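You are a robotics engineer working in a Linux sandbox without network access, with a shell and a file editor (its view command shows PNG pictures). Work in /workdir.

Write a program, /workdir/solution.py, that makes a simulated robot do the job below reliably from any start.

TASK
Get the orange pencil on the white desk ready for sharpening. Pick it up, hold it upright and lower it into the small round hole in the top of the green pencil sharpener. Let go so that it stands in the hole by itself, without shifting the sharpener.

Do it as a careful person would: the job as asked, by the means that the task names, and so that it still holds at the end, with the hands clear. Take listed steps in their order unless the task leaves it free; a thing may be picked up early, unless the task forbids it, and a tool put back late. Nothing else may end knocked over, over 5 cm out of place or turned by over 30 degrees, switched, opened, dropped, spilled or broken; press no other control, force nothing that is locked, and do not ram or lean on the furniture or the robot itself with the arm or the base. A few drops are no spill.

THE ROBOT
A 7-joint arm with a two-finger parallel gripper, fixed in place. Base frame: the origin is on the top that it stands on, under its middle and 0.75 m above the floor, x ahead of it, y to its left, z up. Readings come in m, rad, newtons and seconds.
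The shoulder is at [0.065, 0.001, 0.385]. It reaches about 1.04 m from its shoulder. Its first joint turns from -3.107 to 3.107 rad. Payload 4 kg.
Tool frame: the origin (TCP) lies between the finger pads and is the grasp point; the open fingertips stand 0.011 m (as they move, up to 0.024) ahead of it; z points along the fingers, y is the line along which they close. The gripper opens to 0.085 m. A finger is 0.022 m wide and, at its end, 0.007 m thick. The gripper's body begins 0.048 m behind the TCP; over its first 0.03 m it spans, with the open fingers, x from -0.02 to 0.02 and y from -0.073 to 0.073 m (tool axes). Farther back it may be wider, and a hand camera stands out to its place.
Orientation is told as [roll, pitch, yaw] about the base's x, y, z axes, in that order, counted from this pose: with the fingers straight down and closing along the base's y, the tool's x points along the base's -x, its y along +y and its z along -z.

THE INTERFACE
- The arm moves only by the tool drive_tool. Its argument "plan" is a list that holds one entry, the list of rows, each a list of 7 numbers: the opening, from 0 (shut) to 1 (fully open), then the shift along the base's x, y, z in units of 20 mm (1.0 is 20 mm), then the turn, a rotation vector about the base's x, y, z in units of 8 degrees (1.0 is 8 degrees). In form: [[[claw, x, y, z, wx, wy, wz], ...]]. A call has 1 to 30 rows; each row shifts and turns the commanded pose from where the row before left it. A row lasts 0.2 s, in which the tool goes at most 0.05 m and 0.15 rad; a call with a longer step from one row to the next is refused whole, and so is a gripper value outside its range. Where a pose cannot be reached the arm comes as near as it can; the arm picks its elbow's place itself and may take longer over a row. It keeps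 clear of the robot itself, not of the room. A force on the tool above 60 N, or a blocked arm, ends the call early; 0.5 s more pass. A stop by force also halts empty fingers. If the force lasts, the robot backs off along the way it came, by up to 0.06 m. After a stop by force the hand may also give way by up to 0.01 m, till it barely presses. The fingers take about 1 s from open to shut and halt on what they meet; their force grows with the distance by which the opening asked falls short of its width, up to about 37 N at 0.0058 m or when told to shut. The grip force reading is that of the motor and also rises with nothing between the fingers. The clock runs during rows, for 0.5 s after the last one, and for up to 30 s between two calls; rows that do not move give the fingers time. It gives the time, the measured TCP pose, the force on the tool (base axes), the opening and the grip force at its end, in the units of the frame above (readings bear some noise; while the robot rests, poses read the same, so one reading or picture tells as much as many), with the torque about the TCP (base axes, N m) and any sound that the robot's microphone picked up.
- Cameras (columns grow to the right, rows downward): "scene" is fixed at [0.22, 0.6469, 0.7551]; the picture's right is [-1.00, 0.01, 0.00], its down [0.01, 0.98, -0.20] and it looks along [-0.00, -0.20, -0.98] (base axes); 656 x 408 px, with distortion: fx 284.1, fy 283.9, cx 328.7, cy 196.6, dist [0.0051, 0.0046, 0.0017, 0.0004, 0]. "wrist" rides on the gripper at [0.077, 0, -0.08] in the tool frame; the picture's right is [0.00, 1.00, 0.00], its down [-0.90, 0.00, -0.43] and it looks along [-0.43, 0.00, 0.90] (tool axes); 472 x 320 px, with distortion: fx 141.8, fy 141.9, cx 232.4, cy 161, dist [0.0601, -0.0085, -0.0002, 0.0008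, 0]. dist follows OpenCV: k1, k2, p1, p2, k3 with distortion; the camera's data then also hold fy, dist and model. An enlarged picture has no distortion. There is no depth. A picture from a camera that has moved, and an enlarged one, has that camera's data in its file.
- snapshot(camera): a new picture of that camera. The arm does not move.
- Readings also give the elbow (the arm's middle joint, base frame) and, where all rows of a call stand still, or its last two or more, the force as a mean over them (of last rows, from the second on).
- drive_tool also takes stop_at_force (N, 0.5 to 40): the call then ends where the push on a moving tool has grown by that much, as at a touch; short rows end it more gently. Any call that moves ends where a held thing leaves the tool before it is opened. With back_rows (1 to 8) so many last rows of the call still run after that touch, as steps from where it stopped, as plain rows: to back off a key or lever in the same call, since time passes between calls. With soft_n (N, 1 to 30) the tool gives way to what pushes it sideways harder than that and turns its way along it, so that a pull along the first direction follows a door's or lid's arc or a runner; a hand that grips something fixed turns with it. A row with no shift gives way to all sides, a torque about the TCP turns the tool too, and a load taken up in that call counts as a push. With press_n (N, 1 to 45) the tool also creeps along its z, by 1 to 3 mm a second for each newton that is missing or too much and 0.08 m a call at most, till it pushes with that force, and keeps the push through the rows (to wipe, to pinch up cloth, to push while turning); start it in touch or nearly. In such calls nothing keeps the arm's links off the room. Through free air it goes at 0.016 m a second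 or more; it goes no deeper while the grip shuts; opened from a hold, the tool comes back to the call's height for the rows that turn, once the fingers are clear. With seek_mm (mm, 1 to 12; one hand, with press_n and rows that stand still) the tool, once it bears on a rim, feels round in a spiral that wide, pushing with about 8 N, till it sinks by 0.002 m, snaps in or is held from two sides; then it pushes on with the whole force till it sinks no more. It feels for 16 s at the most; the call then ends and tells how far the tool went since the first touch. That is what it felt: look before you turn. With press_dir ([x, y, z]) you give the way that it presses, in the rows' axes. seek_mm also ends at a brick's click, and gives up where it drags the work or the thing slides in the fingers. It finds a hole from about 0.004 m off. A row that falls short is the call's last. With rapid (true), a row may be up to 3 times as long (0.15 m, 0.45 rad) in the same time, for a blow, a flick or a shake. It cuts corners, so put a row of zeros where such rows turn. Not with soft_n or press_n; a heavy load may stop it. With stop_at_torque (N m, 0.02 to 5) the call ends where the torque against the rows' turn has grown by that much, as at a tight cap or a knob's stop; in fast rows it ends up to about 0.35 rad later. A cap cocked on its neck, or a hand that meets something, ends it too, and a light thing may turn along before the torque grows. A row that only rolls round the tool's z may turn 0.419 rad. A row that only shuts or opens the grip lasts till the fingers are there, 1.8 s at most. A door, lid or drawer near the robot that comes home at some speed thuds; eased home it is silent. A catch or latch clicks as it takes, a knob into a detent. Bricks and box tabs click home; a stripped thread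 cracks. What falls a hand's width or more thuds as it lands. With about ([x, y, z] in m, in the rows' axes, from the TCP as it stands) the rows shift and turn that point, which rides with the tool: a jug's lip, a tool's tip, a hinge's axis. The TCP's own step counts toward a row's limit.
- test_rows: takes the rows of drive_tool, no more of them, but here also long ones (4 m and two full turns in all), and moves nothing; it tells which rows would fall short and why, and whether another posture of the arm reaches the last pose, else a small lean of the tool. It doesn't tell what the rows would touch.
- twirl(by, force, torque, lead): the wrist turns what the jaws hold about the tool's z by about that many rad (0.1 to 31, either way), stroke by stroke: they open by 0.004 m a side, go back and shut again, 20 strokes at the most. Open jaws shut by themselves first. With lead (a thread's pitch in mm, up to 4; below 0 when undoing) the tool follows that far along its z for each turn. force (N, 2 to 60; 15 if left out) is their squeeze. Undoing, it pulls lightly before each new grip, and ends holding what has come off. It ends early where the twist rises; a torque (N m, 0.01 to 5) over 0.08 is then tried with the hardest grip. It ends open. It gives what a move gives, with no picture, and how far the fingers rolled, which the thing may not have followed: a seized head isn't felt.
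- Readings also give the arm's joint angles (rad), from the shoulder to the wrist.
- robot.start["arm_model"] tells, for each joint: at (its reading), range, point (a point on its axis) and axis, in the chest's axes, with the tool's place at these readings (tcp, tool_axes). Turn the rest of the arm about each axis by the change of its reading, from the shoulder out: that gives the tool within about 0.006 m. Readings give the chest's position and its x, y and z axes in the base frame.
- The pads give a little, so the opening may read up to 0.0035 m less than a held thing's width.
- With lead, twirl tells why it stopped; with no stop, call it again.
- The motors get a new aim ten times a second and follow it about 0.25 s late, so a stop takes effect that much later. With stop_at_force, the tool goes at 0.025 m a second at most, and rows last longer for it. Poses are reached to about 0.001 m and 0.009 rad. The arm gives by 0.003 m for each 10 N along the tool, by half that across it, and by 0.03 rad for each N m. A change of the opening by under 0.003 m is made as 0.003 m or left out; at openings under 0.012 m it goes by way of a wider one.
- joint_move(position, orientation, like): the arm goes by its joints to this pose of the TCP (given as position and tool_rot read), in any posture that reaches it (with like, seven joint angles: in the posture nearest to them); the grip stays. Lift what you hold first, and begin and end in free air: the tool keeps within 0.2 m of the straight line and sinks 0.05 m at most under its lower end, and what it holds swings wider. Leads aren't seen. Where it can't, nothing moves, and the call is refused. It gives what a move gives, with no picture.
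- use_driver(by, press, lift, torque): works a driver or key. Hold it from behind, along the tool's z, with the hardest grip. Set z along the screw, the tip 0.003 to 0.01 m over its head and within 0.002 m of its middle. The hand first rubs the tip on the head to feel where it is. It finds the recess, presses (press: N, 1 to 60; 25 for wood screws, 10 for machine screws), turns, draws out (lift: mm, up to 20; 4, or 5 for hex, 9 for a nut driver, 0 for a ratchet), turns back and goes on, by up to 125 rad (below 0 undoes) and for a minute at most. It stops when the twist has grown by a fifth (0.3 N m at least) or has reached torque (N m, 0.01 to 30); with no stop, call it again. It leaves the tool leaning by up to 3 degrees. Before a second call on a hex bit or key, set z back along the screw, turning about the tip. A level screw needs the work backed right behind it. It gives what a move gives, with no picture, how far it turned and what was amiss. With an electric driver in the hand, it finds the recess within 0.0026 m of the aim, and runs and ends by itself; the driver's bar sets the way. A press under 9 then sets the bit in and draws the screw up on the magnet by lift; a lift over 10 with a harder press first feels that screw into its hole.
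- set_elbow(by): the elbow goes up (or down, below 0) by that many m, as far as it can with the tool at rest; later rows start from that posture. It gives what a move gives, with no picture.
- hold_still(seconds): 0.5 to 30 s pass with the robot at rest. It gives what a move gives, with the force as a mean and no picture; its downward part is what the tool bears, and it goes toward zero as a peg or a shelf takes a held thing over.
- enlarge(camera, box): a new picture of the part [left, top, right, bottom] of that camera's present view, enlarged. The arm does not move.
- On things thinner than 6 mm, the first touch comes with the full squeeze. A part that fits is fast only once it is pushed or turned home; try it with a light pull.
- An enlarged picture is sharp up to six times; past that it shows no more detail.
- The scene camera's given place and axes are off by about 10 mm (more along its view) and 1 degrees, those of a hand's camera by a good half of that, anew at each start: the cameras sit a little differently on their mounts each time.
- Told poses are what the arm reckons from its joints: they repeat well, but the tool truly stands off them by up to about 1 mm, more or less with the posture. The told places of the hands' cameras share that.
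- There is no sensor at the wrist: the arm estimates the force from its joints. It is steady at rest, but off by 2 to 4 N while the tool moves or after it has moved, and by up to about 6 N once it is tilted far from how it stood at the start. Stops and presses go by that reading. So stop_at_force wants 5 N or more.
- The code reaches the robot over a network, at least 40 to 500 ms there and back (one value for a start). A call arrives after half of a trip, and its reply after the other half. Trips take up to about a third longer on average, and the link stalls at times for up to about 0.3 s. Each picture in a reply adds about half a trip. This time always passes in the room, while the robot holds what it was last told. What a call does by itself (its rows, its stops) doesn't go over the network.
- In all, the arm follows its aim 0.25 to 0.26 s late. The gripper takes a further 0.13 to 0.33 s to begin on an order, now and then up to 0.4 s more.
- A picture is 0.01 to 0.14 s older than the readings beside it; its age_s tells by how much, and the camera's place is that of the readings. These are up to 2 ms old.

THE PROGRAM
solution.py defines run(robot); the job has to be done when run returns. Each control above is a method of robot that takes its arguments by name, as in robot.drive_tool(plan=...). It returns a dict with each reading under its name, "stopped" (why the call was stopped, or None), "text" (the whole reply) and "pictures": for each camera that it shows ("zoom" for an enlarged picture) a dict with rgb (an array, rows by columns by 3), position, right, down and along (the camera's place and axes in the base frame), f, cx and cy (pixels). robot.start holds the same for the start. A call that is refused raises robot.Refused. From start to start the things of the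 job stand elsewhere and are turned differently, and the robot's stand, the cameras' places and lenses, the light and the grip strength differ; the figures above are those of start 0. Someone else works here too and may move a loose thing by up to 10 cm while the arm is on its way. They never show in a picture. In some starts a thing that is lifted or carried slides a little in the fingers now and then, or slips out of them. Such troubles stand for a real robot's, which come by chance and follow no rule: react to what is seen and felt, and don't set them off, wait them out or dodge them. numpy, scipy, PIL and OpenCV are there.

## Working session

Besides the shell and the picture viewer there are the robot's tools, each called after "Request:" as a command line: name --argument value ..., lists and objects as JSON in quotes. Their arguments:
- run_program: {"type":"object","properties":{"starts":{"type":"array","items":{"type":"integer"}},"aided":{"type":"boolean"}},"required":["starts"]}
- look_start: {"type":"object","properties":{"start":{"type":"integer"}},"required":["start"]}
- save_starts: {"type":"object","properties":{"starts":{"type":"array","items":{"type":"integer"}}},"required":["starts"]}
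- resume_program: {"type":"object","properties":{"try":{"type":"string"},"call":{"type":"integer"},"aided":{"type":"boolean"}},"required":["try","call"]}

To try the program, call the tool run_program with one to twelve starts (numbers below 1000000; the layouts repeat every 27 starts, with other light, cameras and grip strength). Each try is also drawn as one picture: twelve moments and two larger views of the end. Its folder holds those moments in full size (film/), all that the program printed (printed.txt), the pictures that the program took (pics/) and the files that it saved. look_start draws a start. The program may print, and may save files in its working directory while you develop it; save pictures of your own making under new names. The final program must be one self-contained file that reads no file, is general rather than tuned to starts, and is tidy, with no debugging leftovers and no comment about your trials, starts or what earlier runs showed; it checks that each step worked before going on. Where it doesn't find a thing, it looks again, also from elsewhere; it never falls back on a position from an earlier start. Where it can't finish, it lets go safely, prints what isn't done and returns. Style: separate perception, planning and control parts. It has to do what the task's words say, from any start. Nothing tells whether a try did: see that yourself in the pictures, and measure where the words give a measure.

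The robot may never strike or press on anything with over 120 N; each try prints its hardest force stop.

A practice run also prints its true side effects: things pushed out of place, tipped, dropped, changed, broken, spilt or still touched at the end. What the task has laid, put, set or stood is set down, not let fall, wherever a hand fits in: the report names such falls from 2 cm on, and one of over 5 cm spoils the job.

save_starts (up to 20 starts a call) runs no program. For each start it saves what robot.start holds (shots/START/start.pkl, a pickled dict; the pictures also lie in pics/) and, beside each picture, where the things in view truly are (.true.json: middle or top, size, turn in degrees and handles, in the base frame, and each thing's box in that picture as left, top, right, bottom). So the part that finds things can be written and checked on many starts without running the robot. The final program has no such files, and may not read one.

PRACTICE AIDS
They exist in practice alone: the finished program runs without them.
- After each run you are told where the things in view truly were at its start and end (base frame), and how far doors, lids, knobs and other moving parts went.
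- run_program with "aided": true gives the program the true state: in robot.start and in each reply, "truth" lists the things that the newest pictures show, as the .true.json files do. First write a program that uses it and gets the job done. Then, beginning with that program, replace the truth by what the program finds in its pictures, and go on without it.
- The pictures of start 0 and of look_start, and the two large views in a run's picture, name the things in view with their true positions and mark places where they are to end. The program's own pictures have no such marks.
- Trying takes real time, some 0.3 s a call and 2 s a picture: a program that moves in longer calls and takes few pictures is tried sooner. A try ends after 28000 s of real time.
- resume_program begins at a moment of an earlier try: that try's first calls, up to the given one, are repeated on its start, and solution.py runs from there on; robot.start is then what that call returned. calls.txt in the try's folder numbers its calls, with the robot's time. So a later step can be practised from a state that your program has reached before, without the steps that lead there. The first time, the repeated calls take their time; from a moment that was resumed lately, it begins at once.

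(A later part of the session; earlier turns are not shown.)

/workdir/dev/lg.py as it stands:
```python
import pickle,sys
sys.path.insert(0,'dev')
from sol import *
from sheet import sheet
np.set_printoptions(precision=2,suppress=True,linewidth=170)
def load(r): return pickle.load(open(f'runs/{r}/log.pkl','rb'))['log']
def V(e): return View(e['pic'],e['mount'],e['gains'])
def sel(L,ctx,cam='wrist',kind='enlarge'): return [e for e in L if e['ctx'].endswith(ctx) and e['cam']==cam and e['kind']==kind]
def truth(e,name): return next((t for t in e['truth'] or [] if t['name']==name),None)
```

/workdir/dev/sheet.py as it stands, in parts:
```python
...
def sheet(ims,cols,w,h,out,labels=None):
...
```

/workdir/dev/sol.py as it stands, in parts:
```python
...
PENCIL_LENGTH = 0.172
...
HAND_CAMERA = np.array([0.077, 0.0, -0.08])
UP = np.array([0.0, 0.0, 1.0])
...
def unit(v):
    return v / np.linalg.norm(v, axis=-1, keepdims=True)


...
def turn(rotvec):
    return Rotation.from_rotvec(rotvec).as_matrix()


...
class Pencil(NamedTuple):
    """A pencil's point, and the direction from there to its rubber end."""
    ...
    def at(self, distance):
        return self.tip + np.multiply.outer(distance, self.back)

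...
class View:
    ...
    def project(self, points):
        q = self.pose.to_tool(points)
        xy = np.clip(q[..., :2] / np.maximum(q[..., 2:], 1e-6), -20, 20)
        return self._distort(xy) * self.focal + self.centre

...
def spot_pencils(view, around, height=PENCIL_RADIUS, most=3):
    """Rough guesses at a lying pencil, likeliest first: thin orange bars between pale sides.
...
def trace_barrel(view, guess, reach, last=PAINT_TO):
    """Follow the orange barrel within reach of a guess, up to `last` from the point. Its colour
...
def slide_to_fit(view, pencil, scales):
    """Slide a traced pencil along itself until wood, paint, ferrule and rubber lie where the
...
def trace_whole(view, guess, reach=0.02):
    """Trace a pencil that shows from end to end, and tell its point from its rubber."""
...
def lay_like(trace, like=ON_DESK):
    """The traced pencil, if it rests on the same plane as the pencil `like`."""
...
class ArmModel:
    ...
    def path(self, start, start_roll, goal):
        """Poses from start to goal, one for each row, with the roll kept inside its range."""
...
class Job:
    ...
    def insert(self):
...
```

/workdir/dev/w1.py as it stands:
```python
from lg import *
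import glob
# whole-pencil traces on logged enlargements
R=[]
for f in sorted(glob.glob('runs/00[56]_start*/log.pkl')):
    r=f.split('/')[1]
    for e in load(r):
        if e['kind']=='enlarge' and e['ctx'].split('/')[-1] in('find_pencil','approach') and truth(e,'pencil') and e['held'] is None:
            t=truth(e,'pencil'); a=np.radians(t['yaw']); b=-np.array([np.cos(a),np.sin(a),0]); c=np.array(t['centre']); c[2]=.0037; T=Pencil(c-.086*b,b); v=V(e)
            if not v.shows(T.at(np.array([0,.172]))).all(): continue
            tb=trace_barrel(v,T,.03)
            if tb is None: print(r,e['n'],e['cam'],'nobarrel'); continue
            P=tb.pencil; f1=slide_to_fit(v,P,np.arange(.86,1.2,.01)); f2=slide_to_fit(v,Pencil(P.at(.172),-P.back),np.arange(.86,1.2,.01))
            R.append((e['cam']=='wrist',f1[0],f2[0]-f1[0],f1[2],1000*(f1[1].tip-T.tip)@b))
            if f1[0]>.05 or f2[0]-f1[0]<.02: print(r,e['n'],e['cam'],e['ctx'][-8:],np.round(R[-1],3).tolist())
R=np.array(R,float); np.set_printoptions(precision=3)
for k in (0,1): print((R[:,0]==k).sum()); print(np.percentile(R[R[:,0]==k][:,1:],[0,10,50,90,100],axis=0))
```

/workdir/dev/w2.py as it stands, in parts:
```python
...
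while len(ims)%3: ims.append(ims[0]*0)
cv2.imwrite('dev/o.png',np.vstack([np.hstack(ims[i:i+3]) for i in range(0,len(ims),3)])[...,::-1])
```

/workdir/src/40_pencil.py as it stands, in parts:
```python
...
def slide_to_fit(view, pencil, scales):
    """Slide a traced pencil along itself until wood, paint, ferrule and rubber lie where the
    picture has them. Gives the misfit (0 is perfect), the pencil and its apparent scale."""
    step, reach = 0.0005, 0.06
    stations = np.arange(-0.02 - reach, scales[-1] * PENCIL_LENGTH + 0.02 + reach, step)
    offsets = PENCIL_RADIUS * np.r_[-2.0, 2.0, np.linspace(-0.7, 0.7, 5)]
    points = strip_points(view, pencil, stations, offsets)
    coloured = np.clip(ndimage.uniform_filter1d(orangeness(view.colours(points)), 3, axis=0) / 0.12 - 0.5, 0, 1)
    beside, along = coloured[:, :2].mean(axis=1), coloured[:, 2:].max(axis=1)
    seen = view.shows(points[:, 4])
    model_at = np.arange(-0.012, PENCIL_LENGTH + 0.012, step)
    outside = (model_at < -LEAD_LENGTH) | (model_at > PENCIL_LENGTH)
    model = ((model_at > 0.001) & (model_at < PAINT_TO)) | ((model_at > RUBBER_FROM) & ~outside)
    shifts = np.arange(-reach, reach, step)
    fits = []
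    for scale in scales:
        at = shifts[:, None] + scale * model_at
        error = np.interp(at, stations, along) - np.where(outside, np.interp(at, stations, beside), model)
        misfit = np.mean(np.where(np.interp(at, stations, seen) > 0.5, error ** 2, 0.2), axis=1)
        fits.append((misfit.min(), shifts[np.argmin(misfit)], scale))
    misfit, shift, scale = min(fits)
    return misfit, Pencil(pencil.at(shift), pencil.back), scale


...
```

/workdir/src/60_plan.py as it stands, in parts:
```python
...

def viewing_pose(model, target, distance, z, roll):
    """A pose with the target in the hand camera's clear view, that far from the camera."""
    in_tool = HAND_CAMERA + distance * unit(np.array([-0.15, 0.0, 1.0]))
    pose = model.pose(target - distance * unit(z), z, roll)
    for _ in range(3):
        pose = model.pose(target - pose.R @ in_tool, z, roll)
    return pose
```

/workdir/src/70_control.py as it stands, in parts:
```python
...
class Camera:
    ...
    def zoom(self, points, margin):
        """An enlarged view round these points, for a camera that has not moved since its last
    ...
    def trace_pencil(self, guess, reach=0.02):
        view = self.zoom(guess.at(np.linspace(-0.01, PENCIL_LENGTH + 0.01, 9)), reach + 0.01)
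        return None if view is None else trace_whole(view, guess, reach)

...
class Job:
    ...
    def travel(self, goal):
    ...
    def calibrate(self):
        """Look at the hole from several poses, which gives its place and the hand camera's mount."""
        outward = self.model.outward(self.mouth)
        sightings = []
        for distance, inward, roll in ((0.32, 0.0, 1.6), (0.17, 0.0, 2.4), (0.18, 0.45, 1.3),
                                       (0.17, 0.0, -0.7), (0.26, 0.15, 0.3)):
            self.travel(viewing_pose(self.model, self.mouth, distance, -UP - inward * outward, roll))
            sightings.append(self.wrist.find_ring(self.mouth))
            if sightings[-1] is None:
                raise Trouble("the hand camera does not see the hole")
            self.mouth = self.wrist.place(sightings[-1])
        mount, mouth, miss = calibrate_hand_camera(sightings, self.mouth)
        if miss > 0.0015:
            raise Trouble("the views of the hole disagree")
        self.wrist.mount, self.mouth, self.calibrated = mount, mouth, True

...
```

```bash
cd /workdir && python - <<'E'
import re
p='src/40_pencil.py'; s=open(p).read()
s=s.replace("stations = np.arange(-0.02 - reach, scales[-1] * PENCIL_LENGTH + 0.02 + reach, step)","stations = np.arange(-0.04 - reach, scales[-1] * PENCIL_LENGTH + 0.02 + reach, step)")
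s=s.replace("model_at = np.arange(-0.012, PENCIL_LENGTH + 0.012, step)","model_at = np.arange(-0.028, PENCIL_LENGTH + 0.012, step)")
s=s.replace("""        misfit = np.mean(np.where(np.interp(at, stations, seen) > 0.5, error ** 2, 0.2), axis=1)""","""        misfit = np.mean(np.where(np.interp(at, stations, seen) > 0.5, error ** 2, 0.2 * ~outside), axis=1)""")
open(p,'w').write(s)
p='src/70_control.py'; s=open(p).read()
s=s.replace("view = self.zoom(guess.at(np.linspace(-0.01, PENCIL_LENGTH + 0.01, 9)), reach + 0.01)","view = self.zoom(guess.at(np.linspace(-0.015, PENCIL_LENGTH + 0.015, 9)), reach + 0.01)")
s=s.replace("""        for distance, inward, roll in ((0.32, 0.0, 1.6), (0.17, 0.0, 2.4), (0.18, 0.45, 1.3),
                                       (0.17, 0.0, -0.7), (0.26, 0.15, 0.3)):
            self.travel(viewing_pose(self.model, self.mouth, distance, -UP - inward * outward, roll))
""","""        for distance, inward, roll, aside in ((0.32, 0.0, 1.6, 0.0), (0.17, 0.0, 2.4, 0.0), (0.18, 0.45, 1.3, 0.0),
                                              (0.17, 0.0, -0.7, 0.0), (0.21, 0.0, 0.1, 0.6), (0.21, 0.0, 0.1, -0.6),
                                              (0.26, 0.15, 0.5, 0.0)):
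            self.travel(viewing_pose(self.model, self.mouth, distance, -UP - inward * outward, roll, aside))
""")
open(p,'w').write(s)
p='src/60_plan.py'; s=open(p).read()
s=s.replace('''def viewing_pose(model, target, distance, z, roll):
    """A pose with the target in the hand camera's clear view, that far from the camera."""
    in_tool = HAND_CAMERA + distance * unit(np.array([-0.15, 0.0, 1.0]))''','''def viewing_pose(model, target, distance, z, roll, aside=0.0):
    """A pose with the target in the hand camera's clear view, that far from the camera and by
    the slope `aside` to the picture's right."""
    in_tool = HAND_CAMERA + distance * unit(np.array([-0.15, aside, 1.0]))''')
open(p,'w').write(s)
E
./build.sh dev; python dev/w1.py
```

```text
006_start0 51 wrist approach [1.0, 0.117, 0.036, 1.0, -2.493]
006_start8 51 wrist approach [1.0, 0.132, 0.024, 0.86, -4.0]
006_start8 53 wrist approach [1.0, 0.123, 0.023, 0.88, -3.0]
006_start8 55 wrist approach [1.0, 0.122, 0.008, 0.86, -29.999]
47
[[ 0.003  0.04   1.    -9.   ]
 [ 0.003  0.052  1.01  -8.495]
 [ 0.005  0.089  1.02  -3.996]
 [ 0.012  0.092  1.03   7.2  ]
 [ 0.019  0.094  1.04  10.501]]
136
[[  0.003   0.008   0.86  -29.999]
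 [  0.004   0.054   1.     -3.5  ]
 [  0.006   0.083   1.02   -1.5  ]
 [  0.01    0.088   1.05    0.   ]
 [  0.132   0.093   1.15    4.   ]]
```

Request:
run_program --starts '[0,2,3,6]' --aided true

```text
start 0: the program ran to its end; ended at 92 s after 94 calls; force stops 0; side effects: none; picture: runs/007_start0/film.png
truly, at the start (base frame, m): pencil middle [0.359, 0.621, 0.004], turned -18.0 degrees; sharpener hole top [0.23, 0.301, 0.085], turned 45.0 degrees; sharpener crank middle [0.188, 0.259, 0.122], turned to 0.0 degrees (shut 0.0, open 360.0)
truly, at the end (base frame, m): pencil middle [0.241, 0.301, 0.17], turned 180.0 degrees; sharpener hole top [0.23, 0.301, 0.085], turned 45.0 degrees; sharpener crank middle [0.188, 0.259, 0.122], turned to 0.0 degrees (shut 0.0, open 360.0); pencil sharpener middle [0.23, 0.301, 0.063], turned -135.0 degrees; shavings drawer middle [0.204, 0.326, 0.028], slid to 0.0 (shut 0.0, open 0.052); eraser middle [0.318, 0.53, 0.006], turned -115.0 degrees
truly, parts that move: sharpener crank turns from 0 (shut) to 360 (open) degrees: 0 at the start, 0 to 0 on the way, 0 at the end; shavings drawer slides from 0 (shut) to 52 (open) mm: 0 at the start, 0 to 0 on the way, 0 at the end
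...................................
................................................................................................................................
................................................................................................................................
................................................................................................................................
................................................................................................................................
................................................................................................................................
................................................................................................................................
................................................................................................................................
................................................................................................................................
................................................................................................................................
................................................................................................................................
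................................................................................................................................
................................................................................................................................
................................................................................................................................
................................................................................................................................
................................................................................................................................
................................................................................................................................
................................................................................................................................
................................................................................................................................
................................................................................................................................
SUMMARY None

start 2: the program ran to its end; ended at 193 s after 144 calls; force stops 0; side effects: none; picture: runs/007_start2/film.png
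truly, at the start (base frame, m): pencil middle [0.412, 0.435, 0.004], turned -44.0 degrees; sharpener hole top [0.265, 0.407, 0.085], turned 45.0 degrees; paper floor lamp middle [0.516, -0.12, 0.105], turned -45.0 degrees; sharpener crank middle [0.223, 0.365, 0.122], turned to 0.0 degrees (shut 0.0, open 360.0); pencil sharpener middle [0.265, 0.407, 0.063], turned -135.0 degrees
truly, at the end (base frame, m): pencil middle [0.263, 0.404, 0.171], turned 59.0 degrees; sharpener hole top [0.265, 0.407, 0.085], turned 45.0 degrees; sharpener crank middle [0.223, 0.365, 0.122], turned to -0.0 degrees (shut 0.0, open 360.0); pencil sharpener middle [0.265, 0.407, 0.063], turned -135.0 degrees; shavings drawer middle [0.239, 0.432, 0.028], slid to -0.0 (shut 0.0, open 0.052); banded card bundle middle [0.596, 0.5, 0.025], turned -143.0 degrees; banded card bundle middle [0.571, 0.532, 0.025], turned -143.0 degrees; banded card bundle middle [0.547, 0.564, 0.025], turned -143.0 degrees; card tray middle [0.573, 0.53, 0.025], turned -143.0 degrees; banded card bundle middle [0.523, 0.596, 0.025], turned -143.0 degrees; eraser middle [0.353, 0.636, 0.006], turned -115.0 degrees
truly, parts that move: sharpener crank turns from 0 (shut) to 360 (open) degrees: 0 at the start, 0 to 0 on the way, -0 at the end; shavings drawer slides from 0 (shut) to 52 (open) mm: 0 at the start, 0 to 0 on the way, -0 at the end
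.......................................................................................................................
................................................................................................................................
................................................................................................................................
................................................................................................................................
................................................................................................................................
................................................................................................................................
................................................................................................................................
................................................................................................................................
................................................................................................................................
................................................................................................................................
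................................................................................................................................
................................................................................................................................
................................................................................................................................
................................................................................................................................
................................................................................................................................
................................................................................................................................
................................................................................................................................
................................................................................................................................
................................................................................................................................
SUMMARY ['the hand does not fit round the pencil where ']

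start 3: the program ran to its end; ended at 157 s after 139 calls; force stops 0; side effects: none; picture: runs/007_start3/film.png
truly, at the start (base frame, m): pencil middle [0.44, 0.609, 0.004], turned -130.0 degrees; sharpener hole top [0.265, 0.407, 0.085], turned 45.0 degrees; sharpener crank middle [0.223, 0.365, 0.122], turned to 0.0 degrees (shut 0.0, open 360.0); pencil sharpener middle [0.265, 0.407, 0.063], turned -135.0 degrees; shavings drawer middle [0.239, 0.432, 0.028], slid to 0.0 (shut 0.0, open 0.052); banded card bundle middle [0.596, 0.5, 0.025], turned -143.0 degrees; banded card bundle middle [0.571, 0.532, 0.025], turned -143.0 degrees; card tray middle [0.573, 0.53, 0.025], turned -143.0 degrees; banded card bundle middle [0.547, 0.564, 0.025], turned -143.0 degrees; banded card bundle middle [0.523, 0.596, 0.025], turned -143.0 degrees; paper floor lamp middle [0.516, -0.12, 0.105], turned -45.0 degrees
truly, at the end (base frame, m): pencil middle [0.268, 0.411, 0.171], turned -128.0 degrees; sharpener hole top [0.265, 0.407, 0.085], turned 45.0 degrees; sharpener crank middle [0.223, 0.365, 0.122], turned to -0.0 degrees (shut 0.0, open 360.0); pencil sharpener middle [0.265, 0.407, 0.063], turned -135.0 degrees; shavings drawer middle [0.239, 0.432, 0.028], slid to -0.0 (shut 0.0, open 0.052); banded card bundle middle [0.596, 0.5, 0.025], turned -143.0 degrees; banded card bundle middle [0.571, 0.532, 0.025], turned -143.0 degrees; banded card bundle middle [0.547, 0.564, 0.025], turned -143.0 degrees; card tray middle [0.573, 0.53, 0.025], turned -143.0 degrees; banded card bundle middle [0.523, 0.596, 0.025], turned -143.0 degrees; eraser middle [0.353, 0.636, 0.006], turned -115.0 degrees
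truly, parts that move: sharpener crank turns from 0 (shut) to 360 (open) degrees: 0 at the start, 0 to 0 on the way, -0 at the end; shavings drawer slides from 0 (shut) to 52 (open) mm: 0 at the start, 0 to 0 on the way, -0 at the end
...................................
................................................................................................................................
................................................................................................................................
................................................................................................................................
................................................................................................................................
................................................................................................................................
................................................................................................................................
................................................................................................................................
................................................................................................................................
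................................................................................................................................
................................................................................................................................
................................................................................................................................
................................................................................................................................
................................................................................................................................
................................................................................................................................
................................................................................................................................
................................................................................................................................
................................................................................................................................
................................................................................................................................
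................................................................................................................................
SUMMARY None

start 6: the program ran to its end; ended at 184 s after 154 calls; force stops 0; side effects: none; picture: runs/007_start6/film.png
truly, at the start (base frame, m): pencil middle [0.374, 0.687, 0.004], turned -55.0 degrees; sharpener hole top [0.265, 0.336, 0.085], turned 45.0 degrees; sharpener crank middle [0.223, 0.294, 0.122], turned to 0.0 degrees (shut 0.0, open 360.0); shavings drawer middle [0.239, 0.362, 0.028], slid to 0.0 (shut 0.0, open 0.052); pencil sharpener middle [0.265, 0.336, 0.063], turned -135.0 degrees
truly, at the end (base frame, m): pencil middle [0.263, 0.339, 0.171], turned -53.0 degrees; sharpener hole top [0.265, 0.336, 0.085], turned 45.0 degrees; sharpener crank middle [0.223, 0.294, 0.122], turned to -0.0 degrees (shut 0.0, open 360.0); pencil sharpener middle [0.265, 0.336, 0.063], turned -135.0 degrees; shavings drawer middle [0.239, 0.362, 0.028], slid to 0.0 (shut 0.0, open 0.052); eraser middle [0.354, 0.566, 0.006], turned -115.0 degrees
truly, parts that move: sharpener crank turns from 0 (shut) to 360 (open) degrees: 0 at the start, 0 to 0 on the way, -0 at the end; shavings drawer slides from 0 (shut) to 52 (open) mm: 0 at the start, 0 to 0 on the way, 0 at the end
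...................................
................................................................................................................................
................................................................................................................................
................................................................................................................................
................................................................................................................................
................................................................................................................................
................................................................................................................................
................................................................................................................................
................................................................................................................................
................................................................................................................................
................................................................................................................................
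................................................................................................................................
................................................................................................................................
................................................................................................................................
................................................................................................................................
................................................................................................................................
................................................................................................................................
................................................................................................................................
................................................................................................................................
................................................................................................................................
SUMMARY None
```

```bash
cd /workdir; for s in 0 2 3 6; do echo "== $s"; grep -v '^  #\|^\.\.\.\|check_by' runs/007_start$s/printed.txt | cut -c1-260; done
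```

```text
== 0
* calibrate_hand_camera miss 0.36
* calibrate mount [-2.2  1.5 -9.1  6.4 -6.4 -2.2] mouth [229.1 300.8 125.2]
* find_pencil tip [442.4 593.1   3.7] mid [360.9 620.3   3.7] back [-948.8  316.     0. ]TRUE [0.359, 0.621, 0.004] yaw -18.0 tilt 0 z [0.0, 0.008]
* plan_grasp st 0.130 lean 30 w 0.028 off 0.000 gap 0.0255
* lies_between_fingers True
* approach tip [444.6 593.3   3.7] mid [362.9 620.1   3.7] back [-950.2  311.5    0. ]TRUE [0.359, 0.621, 0.004] yaw -18.0 tilt 0 z [0.0, 0.008]
* pick held tip [100.5   1.2  84.8] mid [26.  -0.  41.9] back [-866.7  -14.3 -498.6] | base tip [441.8 592.7  33.5] mid [360.4 620.4  33.5] back [-947.   321.1    0. ] | tip-mouth [212.7 292.  -91.7] TRUE [0.359, 0.62, 0.034] yaw -18.0 tilt 0 z [0.03, 0.038]
* plan_side az-45 121 scene az-45 47
* confirm_mouth mouth [229.3 300.9 125.4] scene True [-2.8 -2.2 -0.8  6.6 -4.2 -4.9] TRUE [0.23, 0.301, 0.085]
* fit_pencil traces [113, 125]
* measure_hold held tip [101.2   1.9  84.2] mid [26.7  0.8 41.3] back [-866.6  -12.7 -498.8] | base tip [229.4 301.4 154.3] mid [229.1 301.4 240.3] back [  -2.5    0.8 1000. ] | tip-mouth [ 0.1  0.5 29. ] TRUE [0.23, 0.301, 0.241] yaw -62.0 tilt 90 z [0.155, 0
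* fit_pencil traces [112, 128]
* measure_hold held tip [101.    1.9  83.7] mid [26.4  0.6 40.9] back [-866.9  -15.2 -498.2] | base tip [228.2 300.9 137.9] mid [228.7 300.8 223.9] back [   6.8   -1.7 1000. ] | tip-mouth [-1.1  0.  12.5] TRUE [0.229, 0.301, 0.225] yaw -168.0 tilt 90 z [0.139,
* fit_pencil traces [111, 125]
* measure_hold held tip [100.5   1.7  83.9] mid [26.1  0.5 40.9] back [-866.1  -14.5 -499.7] | base tip [229.4 300.9 137.1] mid [229.1 300.8 223.1] back [  -4.    -0.7 1000. ] | tip-mouth [ 0.1 -0.  11.7] TRUE [0.23, 0.301, 0.224] yaw -29.0 tilt 90 z [0.138, 0
* stands_in_hole TrueTRUE [0.241, 0.301, 0.17] yaw 180.0 tilt 80 z [0.084, 0.255]
The pencil stands in the sharpener.
SUMMARY None
== 2
* calibrate_hand_camera miss 0.41
* calibrate mount [ 3.7 -5.2  0.7  6.2  3.9  0.8] mouth [264.5 407.1 125.5]
* find_pencil tip [475.3 372.8   3.7] mid [413.3 432.4   3.7] back [-720.3  693.7   -0. ]TRUE [0.412, 0.435, 0.004] yaw -44.0 tilt 0 z [0.0, 0.008]
* plan_grasp st 0.080 lean 15 w 0.028 off 0.000 gap 0.0310
* lies_between_fingers False
* plan_grasp st 0.080 lean 15 w 0.028 off 0.000 gap 0.0310
* TROUBLE in ['pick', 'approach', 'plan_grasp'] the hand does not fit round the pencil where it lies
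A step failed: the hand does not fit round the pencil where it lies.
* find_pencil tip [548.7 408.7   3.7] mid [483.8 465.1   3.7] back [-755.2  655.5    0. ]TRUE [0.483, 0.467, 0.004] yaw -41.0 tilt 18 z [-0.001, 0.009]
* plan_grasp st 0.090 lean 15 w 0.028 off 0.000 gap 0.0175
* lies_between_fingers True
* approach tip [548.7 409.5   3.7] mid [483.8 465.8   3.7] back [-755.2  655.5    0. ]TRUE [0.483, 0.467, 0.004] yaw -41.0 tilt 18 z [-0.001, 0.009]
* pick held tip [75.8 -0.2 44.2] mid [-7.2 -0.1 21.8] back [-965.4    0.9 -260.9] | base tip [547.8 409.8  34. ] mid [482.8 466.1  34. ] back [-756.3  654.3   -0. ] | tip-mouth [283.4   2.7 -91.5] TRUE [0.482, 0.466, 0.034] yaw -41.0 tilt 18 z [0.029, 0.039]
* plan_side az-45 -77 scene az-45 55
* confirm_mouth mouth [264.8 407.1 125. ] scene True [ 0.4  5.9 14.   1.4  4.3  4. ] TRUE [0.265, 0.407, 0.085]
* fit_pencil traces [74, 121]
* measure_hold held tip [75.8 -2.5 44.6] mid [-7.4 -0.8 22.8] back [-967.3   19.8 -252.9] | base tip [265.6 408.7 155.5] mid [264.4 407.7 241.5] back [-14.3 -11.7 999.8] | tip-mouth [ 0.8  1.6 30.6] TRUE [0.265, 0.407, 0.242] yaw 63.0 tilt 90 z [0.156, 0.328]
* fit_pencil traces [73, 125]
* measure_hold held tip [75.3 -2.3 43.8] mid [-7.9 -0.5 22. ] back [-966.9   21.3 -254.2] | base tip [265.  406.2 137. ] mid [264.9 406.1 223. ] back [  -0.1   -2.  1000. ] | tip-mouth [ 0.2 -0.9 12. ] TRUE [0.265, 0.406, 0.223] yaw 143.0 tilt 90 z [0.137, 0.3
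* stands_in_hole TrueTRUE [0.263, 0.404, 0.171] yaw 59.0 tilt 89 z [0.085, 0.257]
The pencil stands in the sharpener.
SUMMARY ['the hand does not fit round the pencil where ']
== 3
* calibrate_hand_camera miss 0.39
* calibrate mount [-1.1 -5.6  9.2 12.6 -8.1  2.1] mouth [264.1 407.  125.6]
* find_pencil tip [382.9 542.8   3.7] mid [438.4 608.5   3.7] back [645.2 764.    0. ]TRUE [0.44, 0.609, 0.004] yaw -130.0 tilt 0 z [0.0, 0.008]
* plan_grasp st 0.060 lean 7 w 0.028 off 0.000 gap 0.0217
* lies_between_fingers True
* approach tip [383.3 542.5   3.7] mid [439.  608.    3.7] back [647.6 762.    0. ]TRUE [0.44, 0.609, 0.004] yaw -130.0 tilt 0 z [0.0, 0.008]
* pick held tip [47.1  2.  29. ] mid [-38.2   0.   17.9] back [-991.4  -22.8 -128.7] | base tip [382.6 545.2  33.6] mid [439.9 609.3  33.6] back [666.  745.9   0. ] | tip-mouth [118.5 138.1 -92. ] TRUE [0.441, 0.609, 0.034] yaw -131.0 tilt 10 z [0.03, 0.038]
* lay_down 
* find_pencil tip [425.5 540.1   3.7] mid [340.1 550.1   3.7] back [-993.2  116.2   -0. ]TRUE [0.339, 0.55, 0.004] yaw -7.0 tilt 18 z [-0.001, 0.009]
* plan_grasp st 0.100 lean 15 w 0.028 off 0.000 gap 0.0266
* lies_between_fingers True
* approach tip [426.  540.1   3.7] mid [340.6 550.1   3.7] back [-993.2  116.2   -0. ]TRUE [0.339, 0.55, 0.004] yaw -7.0 tilt 18 z [-0.001, 0.009]
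* pick held tip [85.3  0.1 46.5] mid [ 2.3 -0.7 24.2] back [-965.8   -8.6 -259.1] | base tip [424.7 540.1  33.6] mid [339.4 551.   33.6] back [-991.9  126.6   -0. ] | tip-mouth [160.5 133.1 -92. ] TRUE [0.339, 0.55, 0.033] yaw -7.0 tilt 20 z [0.028, 0.038]
* plan_side az-45 -81 scene az-45 55
* confirm_mouth mouth [264.3 406.7 125. ] scene True [ -1.5   1.3  -1.   -5.5  -4.  -20.2] TRUE [0.265, 0.407, 0.085]
* fit_pencil traces [84, 118]
* measure_hold held tip [85.9  0.  48.6] mid [ 2.8  0.1 26.5] back [-966.2    0.8 -257.7] | base tip [261.9 406.9 155.5] mid [261.7 406.1 241.5] back [  -1.9   -9.3 1000. ] | tip-mouth [-2.4  0.2 30.5] TRUE [0.263, 0.406, 0.242] yaw 99.0 tilt 91 z [0.156, 0.32
* fit_pencil traces [85, 121]
* measure_hold held tip [86.1  0.2 49. ] mid [ 3.   0.4 26.7] back [-965.8    2.2 -259.1] | base tip [264.6 406.6 136.7] mid [264.2 406.3 222.7] back [  -4.5   -3.4 1000. ] | tip-mouth [ 0.3 -0.  11.7] TRUE [0.265, 0.406, 0.223] yaw 79.0 tilt 90 z [0.137, 0.30
* stands_in_hole TrueTRUE [0.268, 0.411, 0.171] yaw -128.0 tilt 89 z [0.085, 0.257]
The pencil stands in the sharpener.
SUMMARY None
== 6
* calibrate_hand_camera miss 0.42
* calibrate mount [-2.5 -1.2 -6.7 -2.9 -8.1 -1.7] mouth [266.3 335.3 125.3]
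* find_pencil tip [423.6 614.7   3.7] mid [374.8 685.4   3.7] back [-568.5  822.7    0. ]TRUE [0.374, 0.687, 0.004] yaw -55.0 tilt 0 z [0.0, 0.008]
* plan_grasp st 0.060 lean 0 w 0.085 off 0.035 gap 0.0010
* lies_between_fingers True
* approach tip [425.5 614.1   3.7] mid [376.6 684.9   3.7] back [-568.5  822.7    0. ]TRUE [0.374, 0.687, 0.004] yaw -55.0 tilt 0 z [0.0, 0.008]
* pick held tip [53.8 -0.5 21.1] mid [-32.2  -0.5  21.3] back [-1000.     -0.4     2. ] | base tip [394.  599.9  33.3] mid [345.6 671.   33.1] back [-562.8  826.6   -2. ] | tip-mouth [127.8 264.6 -92. ] TRUE [0.345, 0.671, 0.034] yaw -56.0 tilt 38 z [0.028, 0.
* lay_down 
* find_pencil tip [434.4 454.8   3.7] mid [350.  471.3   3.7] back [-981.4  192.1    0. ]TRUE [0.348, 0.472, 0.004] yaw -11.0 tilt 36 z [-0.002, 0.009]
* plan_grasp st 0.080 lean 15 w 0.028 off 0.000 gap 0.0322
* lies_between_fingers True
* approach tip [436.4 454.4   3.7] mid [352.  470.8   3.7] back [-981.7  190.6    0. ]TRUE [0.348, 0.472, 0.004] yaw -11.0 tilt 36 z [-0.002, 0.009]
* pick held tip [64.9 -0.2 41.6] mid [-18.2  -0.1  19.3] back [-965.9    1.3 -259. ] | base tip [434.2 456.   33.9] mid [349.8 472.   33.9] back [-982.5  186.2    0. ] | tip-mouth [168.  120.7 -91.4] TRUE [0.348, 0.472, 0.034] yaw -10.0 tilt 39 z [0.029, 0.04]
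* plan_side az-45 99 scene az-45 8
* confirm_mouth mouth [266.5 335.6 125.4] scene True [ 1.   0.5  6.   1.  -0.3 -3.9] TRUE [0.265, 0.336, 0.085]
* fit_pencil traces [61, 121]
* measure_hold held tip [62.8  1.  41.9] mid [-20.2   0.7  19.3] back [-965.    -2.6 -262.1] | base tip [266.4 336.3 156.8] mid [265.7 336.5 242.8] back [  -8.9    2.  1000. ] | tip-mouth [-0.1  0.8 31.4] TRUE [0.265, 0.337, 0.242] yaw -38.0 tilt 90 z [0.156, 
* fit_pencil traces [61, 121]
* measure_hold held tip [63.   0.4 42.1] mid [-20.    0.3  19.4] back [-964.6   -1.  -263.6] | base tip [266.6 336.1 137.3] mid [266.7 335.9 223.3] back [   0.6   -2.7 1000. ] | tip-mouth [ 0.2  0.5 11.9] TRUE [0.266, 0.336, 0.223] yaw 161.0 tilt 90 z [0.137, 
* stands_in_hole TrueTRUE [0.263, 0.339, 0.171] yaw -53.0 tilt 91 z [0.085, 0.257]
The pencil stands in the sharpener.
SUMMARY None
```

```bash
cd /workdir && cat > dev/map.py <<'E'
from lg import *
# top-down plots of the stereo points: python dev/map.py run:k ...
def plot(r,k):
    D=pickle.load(open(f'runs/{r}/log.pkl','rb')); L=D['log']; h=[e['mouth'] for e in L if e['mouth'] is not None][-1]
    s=1000; im=np.full((620,520,3),255,np.uint8)
    def px(P):
        q=np.atleast_2d(P)[:,:2]-h[:2]; U=(q[:,0]+q[:,1])/2**.5; V=(q[:,1]-q[:,0])/2**.5
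        return np.column_stack([(U+.08)*s,(.31-V)*s]).astype(int)
    T={}
    sv=[e for e in L if e['ctx'].startswith('survey')]
    for e in sv[:12]:
        for t in e['truth'] or []: T[(t['name'],tuple(t.get('centre',[0])))]=t
    for t in T.values():
        if 'size' in t and 'centre' in t and 'yaw' in t:
            R=turn(np.radians(t['yaw'])*UP); c=np.array([[1,1,0],[1,-1,0],[-1,-1,0],[-1,1,0]])*np.array(t['size'])/2@R.T+t['centre']
            cv2.polylines(im,[px(c).astype(np.int32)],True,(170,170,170),1)
    for j in (0,1):
        P=D['points'][2*k+j]
        col=cv2.applyColorMap(np.clip(np.sqrt(np.maximum(P[:,2],0)/.3)*255,0,255).astype(np.uint8)[:,None],cv2.COLORMAP_JET)[:,0,::-1]
        for p,c in zip(px(P),col): cv2.circle(im,tuple(map(int,p)),1 if j else 2,c.tolist(),-1)
    cv2.putText(im,f'{r}:{k}',(5,15),0,.5,(0,0,0),1); im[:,0]=0; im[0]=0
    return im
ims=[plot(a.split(':')[0],int(a.split(':')[1])) for a in sys.argv[1:]]
while len(ims)%3: ims.append(ims[0]*0)
cv2.imwrite('dev/o.png',np.vstack([np.hstack(ims[i:i+3]) for i in range(0,len(ims),3)])[...,::-1])
E
python dev/map.py 007_start0:0 007_start2:0 007_start2:1 007_start3:0 007_start3:1 007_start6:0
```

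```text
(no output)
```

View /workdir/dev/o.png

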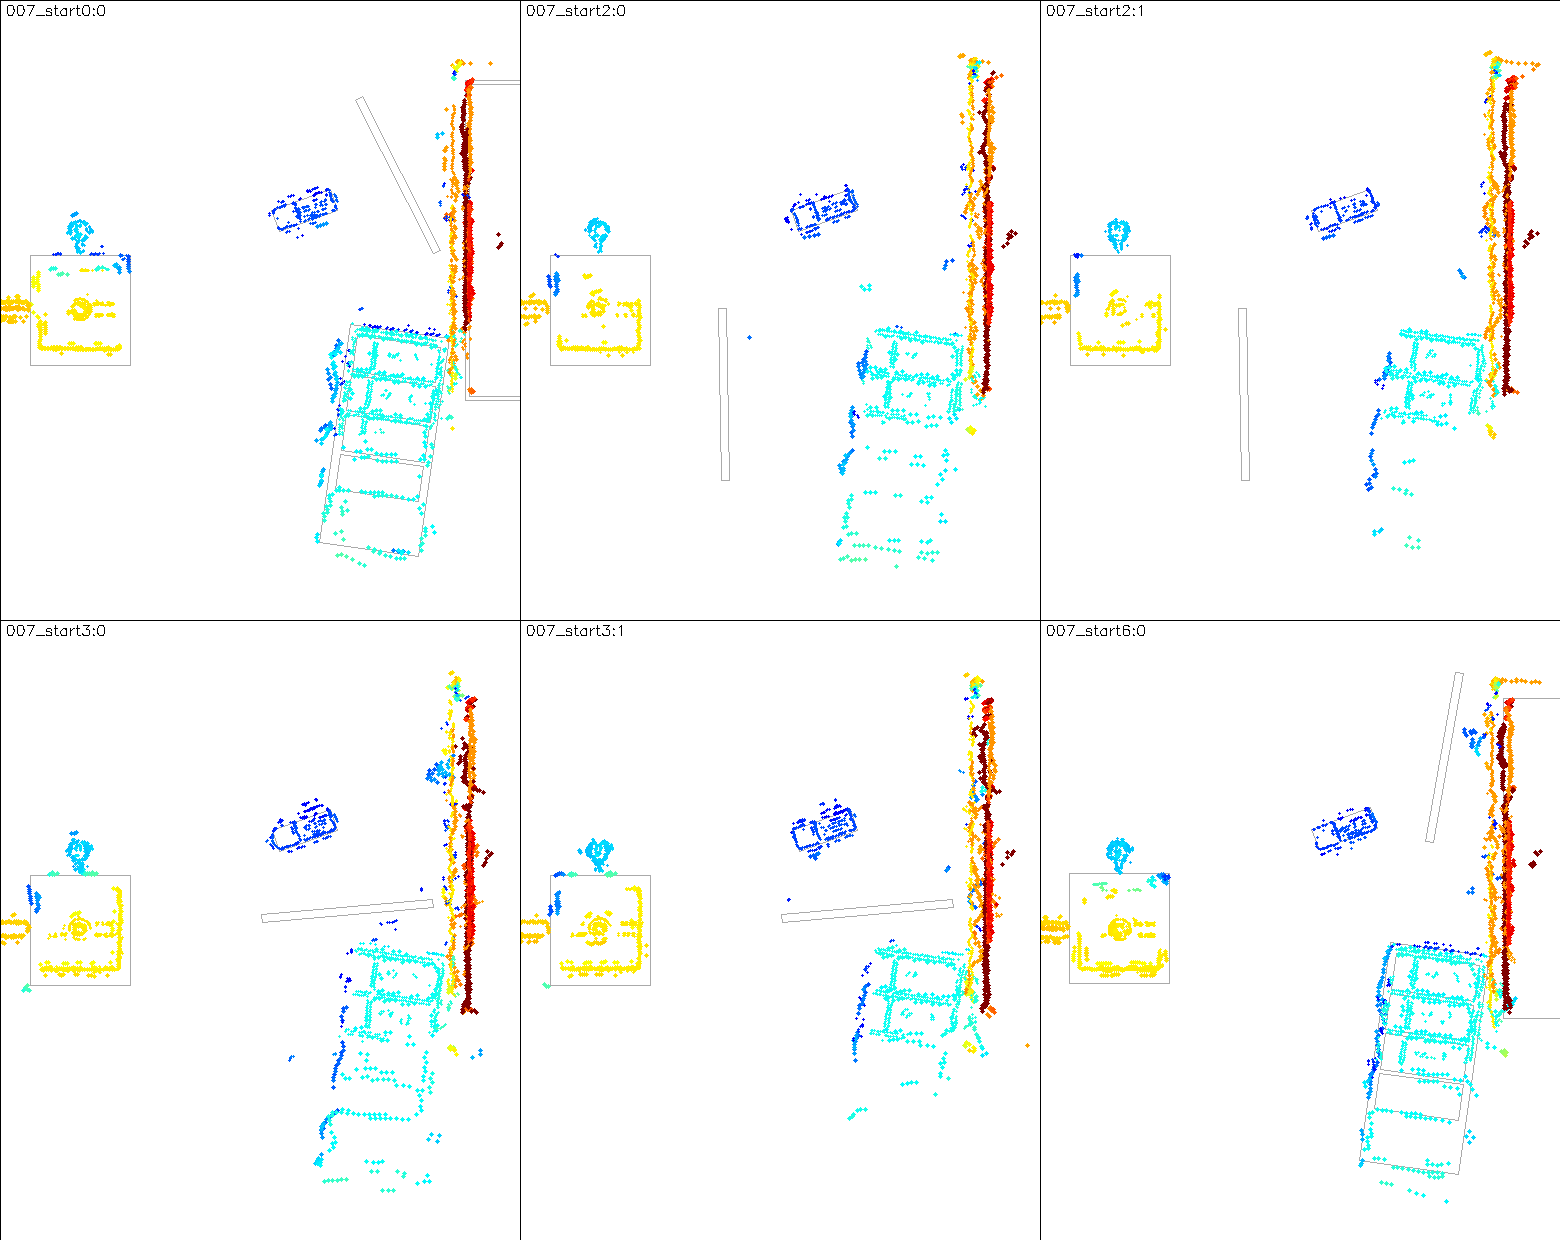

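```bash
cd /workdir && python - <<'E'
import sys; sys.path.insert(0,'dev')
from lg import *
L=load('007_start2')
ims=[];lab=[]
for e in L:
    if 50<e['n']<75:
        t=truth(e,'pencil'); print(e['n'],e['ctx'],e['cam'],e['kind'],t and (t['centre'],t['yaw'],t['tilt']))
        ims.append(e['pic']['rgb']); lab.append(f"{e['n']} {e['cam']}")
sheet(ims[:16],4,390,265,'dev/o.png',lab)
E
grep '^  #' runs/007_start2/printed.txt | sed -n 13,26p | cut -c1-200
```

```text
51 survey/find_pencil/search_pencil wrist snapshot ([0.412, 0.435, 0.004], -44.0, 0)
52 survey/find_pencil/search_pencil/trace_pencil wrist enlarge ([0.412, 0.435, 0.004], -44.0, 0)
53 survey/find_pencil/search_pencil scene snapshot ([0.412, 0.435, 0.004], -44.0, 0)
54 survey/find_pencil/search_pencil/trace_pencil scene enlarge ([0.412, 0.435, 0.004], -44.0, 0)
58 pick/approach wrist snapshot ([0.412, 0.435, 0.004], -44.0, 0)
59 pick/approach/trace_pencil wrist enlarge ([0.412, 0.435, 0.004], -44.0, 0)
60 pick/approach/check_by_scene/find_ring scene snapshot ([0.412, 0.435, 0.004], -44.0, 0)
61 pick/approach/check_by_scene/find_ring scene enlarge ([0.412, 0.435, 0.004], -44.0, 0)
66 pick/approach/lies_between_fingers wrist snapshot ([0.483, 0.467, 0.004], -41.0, 18)
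67 pick/approach/lies_between_fingers/trace_point wrist enlarge ([0.483, 0.467, 0.004], -41.0, 18)
71 pick/approach wrist snapshot ([0.483, 0.467, 0.004], -41.0, 18)
72 pick/approach/trace_pencil wrist enlarge ([0.483, 0.467, 0.004], -41.0, 18)
73 pick/approach/search_pencil wrist snapshot ([0.483, 0.467, 0.004], -41.0, 18)
74 pick/approach/search_pencil/trace_pencil wrist enlarge ([0.483, 0.467, 0.004], -41.0, 18)
  #31 ['survey'] rows -1 t 42.4 p [202.  414.6 370.1] F [2.1, -0.5, -0.8] w 0.0853/0 q [0.85, 0.09, -0.48, 2.01, 0.25, 0.61, 1.18] model [2.01, 0.6, 1.26]  
  #32 ['survey'] rows 4 t 44.1 p [278.5 436.4 396.7] F [1.5, 0.9, 1.5] w 0.0853/0 q [0.71, 0.17, -0.45, 1.83, 0.14, 0.69, 1.45] model [1.83, 0.69, 1.57]  
  #35 ['survey'] rows -1 t 46.5 p [278.6 436.4 396.6] F [1.5, 0.8, 1.4] w 0.0853/0 q [0.71, 0.17, -0.45, 1.83, 0.14, 0.69, 1.45] model [1.83, 0.68, 1.57]  
  #36 ['survey'] rows 4 t 48.2 p [309.  361.5 370.5] F [2.4, 0.4, 0.7] w 0.0853/0 q [0.48, 0.09, -0.45, 2.01, -0.07, 0.59, 1.81] model [2.01, 0.6, 1.88]  
  #39 ['survey'] rows -1 t 50.6 p [308.9 361.5 370.3] F [2.3, 0.5, 0.6] w 0.0853/0 q [0.48, 0.09, -0.45, 2.01, -0.07, 0.59, 1.81] model [2.01, 0.6, 1.88]  
  #40 ['survey'] rows 4 t 52.4 p [231.1 340.  343.1] F [3.0, -1.5, 1.9] w 0.0853/0 q [0.56, -0.01, -0.52, 2.21, -0.03, 0.48, 1.61] model [2.21, 0.48, 1.55]  
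  #43 ['survey'] rows -1 t 54.9 p [231.1 340.  343.1] F [3.0, -1.5, 1.9] w 0.0853/0 q [0.56, -0.01, -0.52, 2.21, -0.03, 0.48, 1.61] model [2.21, 0.48, 1.55]  
  #44 ['survey'] rows 3 t 56.4 p [255.2 388.9 369.9] F [2.8, -1.9, 0.8] w 0.0853/0 q [0.6, 0.09, -0.53, 2.02, 0.09, 0.59, 1.5] model [2.02, 0.59, 1.58]  
  #55 ['approach'] rows -1 t 66.6 p [255.2 388.6 370.1] F [3.0, -1.9, 0.9] w 0.0853/0 q [0.6, 0.09, -0.53, 2.02, 0.09, 0.59, 1.5] model [2.02, 0.59, 1.57]  
  #56 ['approach'] rows 29 t 73.3 p [420.7 425.  126.3] F [-0.2, -1.8, 0.4] w 0.0853/0 q [1.29, 0.98, 0.54, 1.4, -0.23, 0.9, -1.58] model [1.36, 0.93, -1.98]  
  #57 ['approach'] rows 1 t 75.2 p [420.5 424.8 126.2] F [-0.2, -1.8, 0.4] w 0.0407/0 q [1.29, 0.98, 0.53, 1.4, -0.23, 0.9, -1.58] model [1.36, 0.93, -1.98]  
  #62 ['approach'] rows 1 t 79.1 p [420.5 424.8 126.2] F [-0.2, -1.7, 0.4] w 0.0277/0 q [1.29, 0.98, 0.53, 1.4, -0.23, 0.9, -1.58] model [1.36, 0.93, -1.98]  
  #63 ['approach'] rows -1 t 80.9 p [420.6 424.9 126.4] F [0.0, -1.5, 0.4] w 0.0281/0 q [1.18, 0.94, 0.31, 1.39, 0.01, 0.88, -1.75] model [1.36, 0.93, -1.98]  
  #64 ['approach'] rows 3 t 82.4 p [420.  427.   87.1] F [-1.3, 0.9, 0.8] w 0.0277/0 q [1.18, 1.01, 0.31, 1.4, 0.0, 0.81, -1.77] model [1.36, 0.86, -2.03]  
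```

View /workdir/dev/o.png

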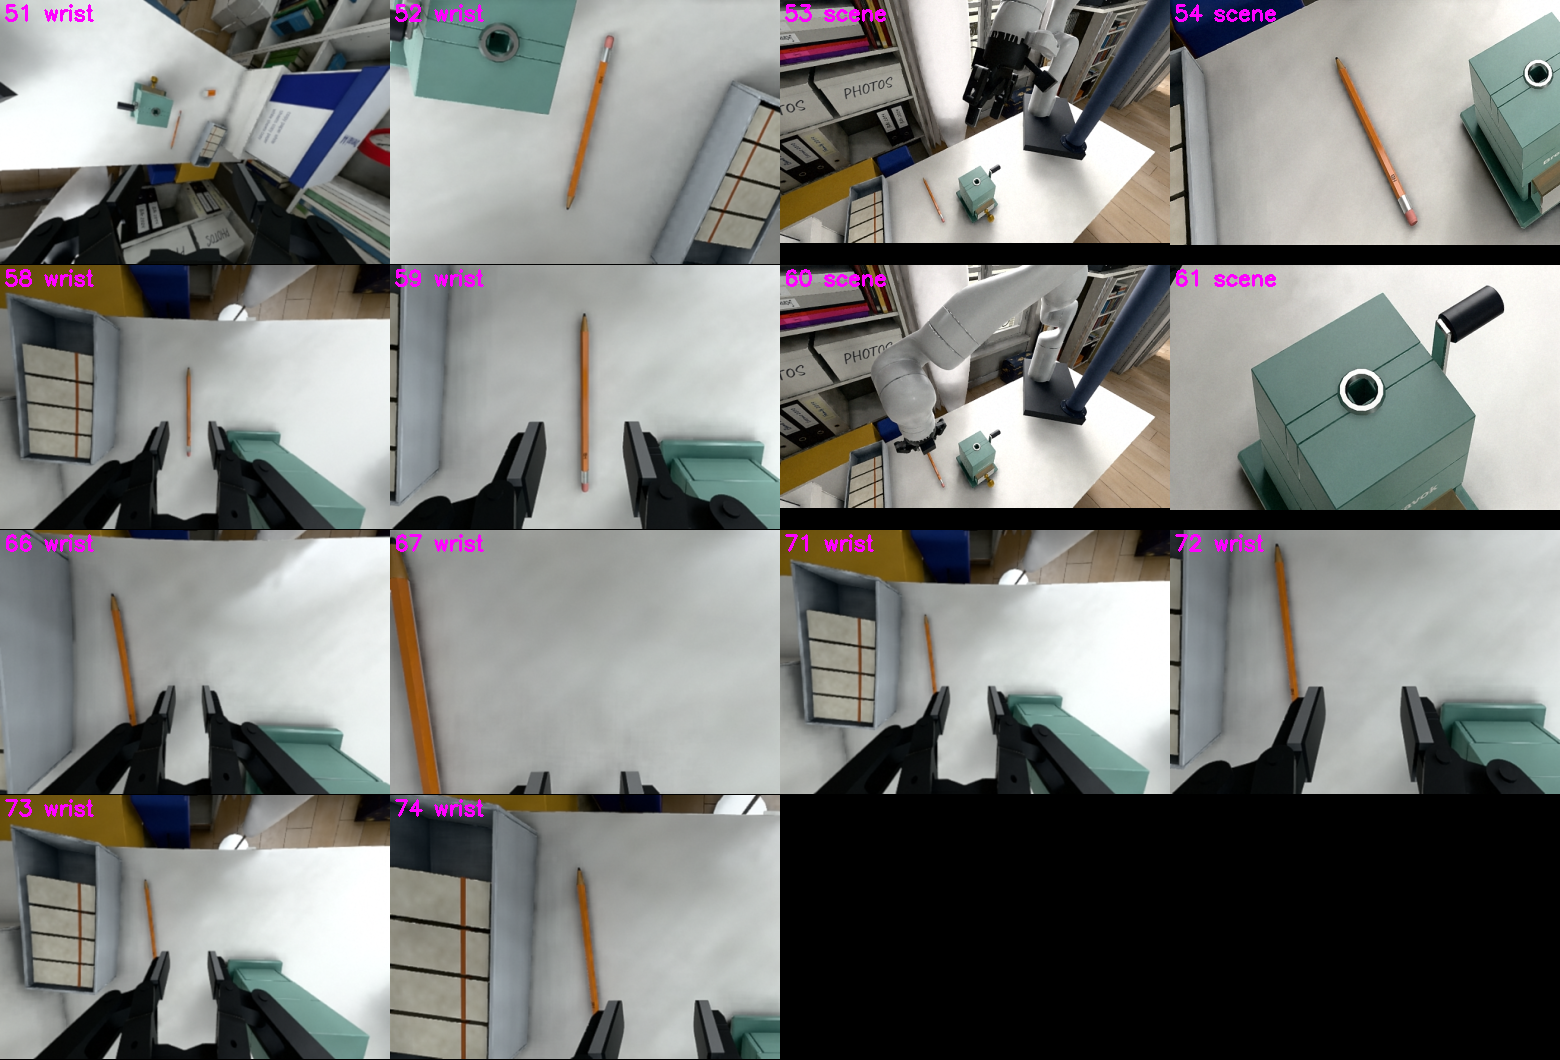

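```bash
cd /workdir && python - <<'E'
import sys; sys.path.insert(0,'dev')
from lg import *
import sol
L={e['n']:e for e in load('007_start2')}
g=spot_pencils(V(L[73]),L[73]['mouth'])
for p in g: print(p.middle,p.back)
v=V(L[74]); tb=trace_barrel(v,g[0],.02); print(tb.pencil.middle,tb.seen)
for way in (tb.pencil,Pencil(tb.pencil.at(.172),-tb.pencil.back)):
    f=slide_to_fit(v,way,np.arange(.86,1.2,.01)); print(f[0],f[1].tip,f[2])
t=trace_whole(v,g[0]); print(t and (t.pencil.tip,t.pencil.back, lay_like(t)))
print([ (n,L[n]['ctx'],L[n]['cam']) for n in L if 72<n<82])
E
```

```text
[0.5  0.45 0.  ] [-0.74  0.67  0.  ]
[0.56 0.57 0.  ] [-0.59  0.81  0.  ]
[0.53 0.62 0.  ] [-0.59  0.81  0.  ]
[0.5  0.45 0.  ] [[0.55 0.41 0.  ]
 [0.46 0.49 0.  ]]
0.04787469808981799 [0.55 0.41 0.  ] 1.0
0.047874698089818 [0.44 0.51 0.  ] 1.0
None
[(73, 'pick/approach/search_pencil', 'wrist'), (74, 'pick/approach/search_pencil/trace_pencil', 'wrist'), (75, 'pick/approach/search_pencil/trace_pencil', 'wrist'), (76, 'pick/approach/search_pencil/trace_pencil', 'wrist'), (80, 'survey', 'wrist'), (81, 'survey', 'wrist')]
```

```bash
cd /workdir && python - <<'E'
import sys; sys.path.insert(0,'dev')
from lg import *
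import sol
L={e['n']:e for e in load('007_start2')}
g=spot_pencils(V(L[73]),L[73]['mouth'])
ims=[]
for n,G in ((75,g[1]),(76,g[2])):
  v=V(L[n]); tb=trace_barrel(v,G,.02); print(n,tb and (tb.pencil.middle,tb.seen))
  im=L[n]['pic']['rgb'].copy(); ims.append(im)
  if tb is None: continue
  for way in (tb.pencil,Pencil(tb.pencil.at(.172),-tb.pencil.back)):
    f=slide_to_fit(v,way,np.arange(.86,1.2,.01)); print(f[0],f[1].tip,f[2])
  t=trace_whole(v,G); print(t and (t.pencil.tip,t.pencil.back, lay_like(t)))
  if t:
    for q in v.project(t.pencil.at(np.array([0,.149,.172]))): cv2.circle(im,tuple(q.astype(int).tolist()),4,(255,0,255),1)
sheet(ims,2,700,480,'dev/o.png')
E
```

```text
75 (array([0.56, 0.57, 0.  ]), array([[0.6 , 0.51, 0.  ],
       [0.53, 0.62, 0.  ]]))
0.06210792446998208 [0.62 0.49 0.  ] 1.1700000000000004
0.06206247326449755 [0.5  0.65 0.  ] 1.1700000000000004
None
76 (array([0.53, 0.62, 0.  ]), array([[0.57, 0.56, 0.01],
       [0.5 , 0.65, 0.  ]]))
0.05157622041027461 [0.61 0.52 0.01] 1.1600000000000001
0.022096410728197867 [0.5  0.65 0.  ] 1.1600000000000001
(array([0.49, 0.62, 0.03]), array([ 0.6 , -0.8 ,  0.01]), Pencil(tip=array([0.5 , 0.65, 0.  ]), back=array([ 0.6, -0.8,  0. ])))
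```

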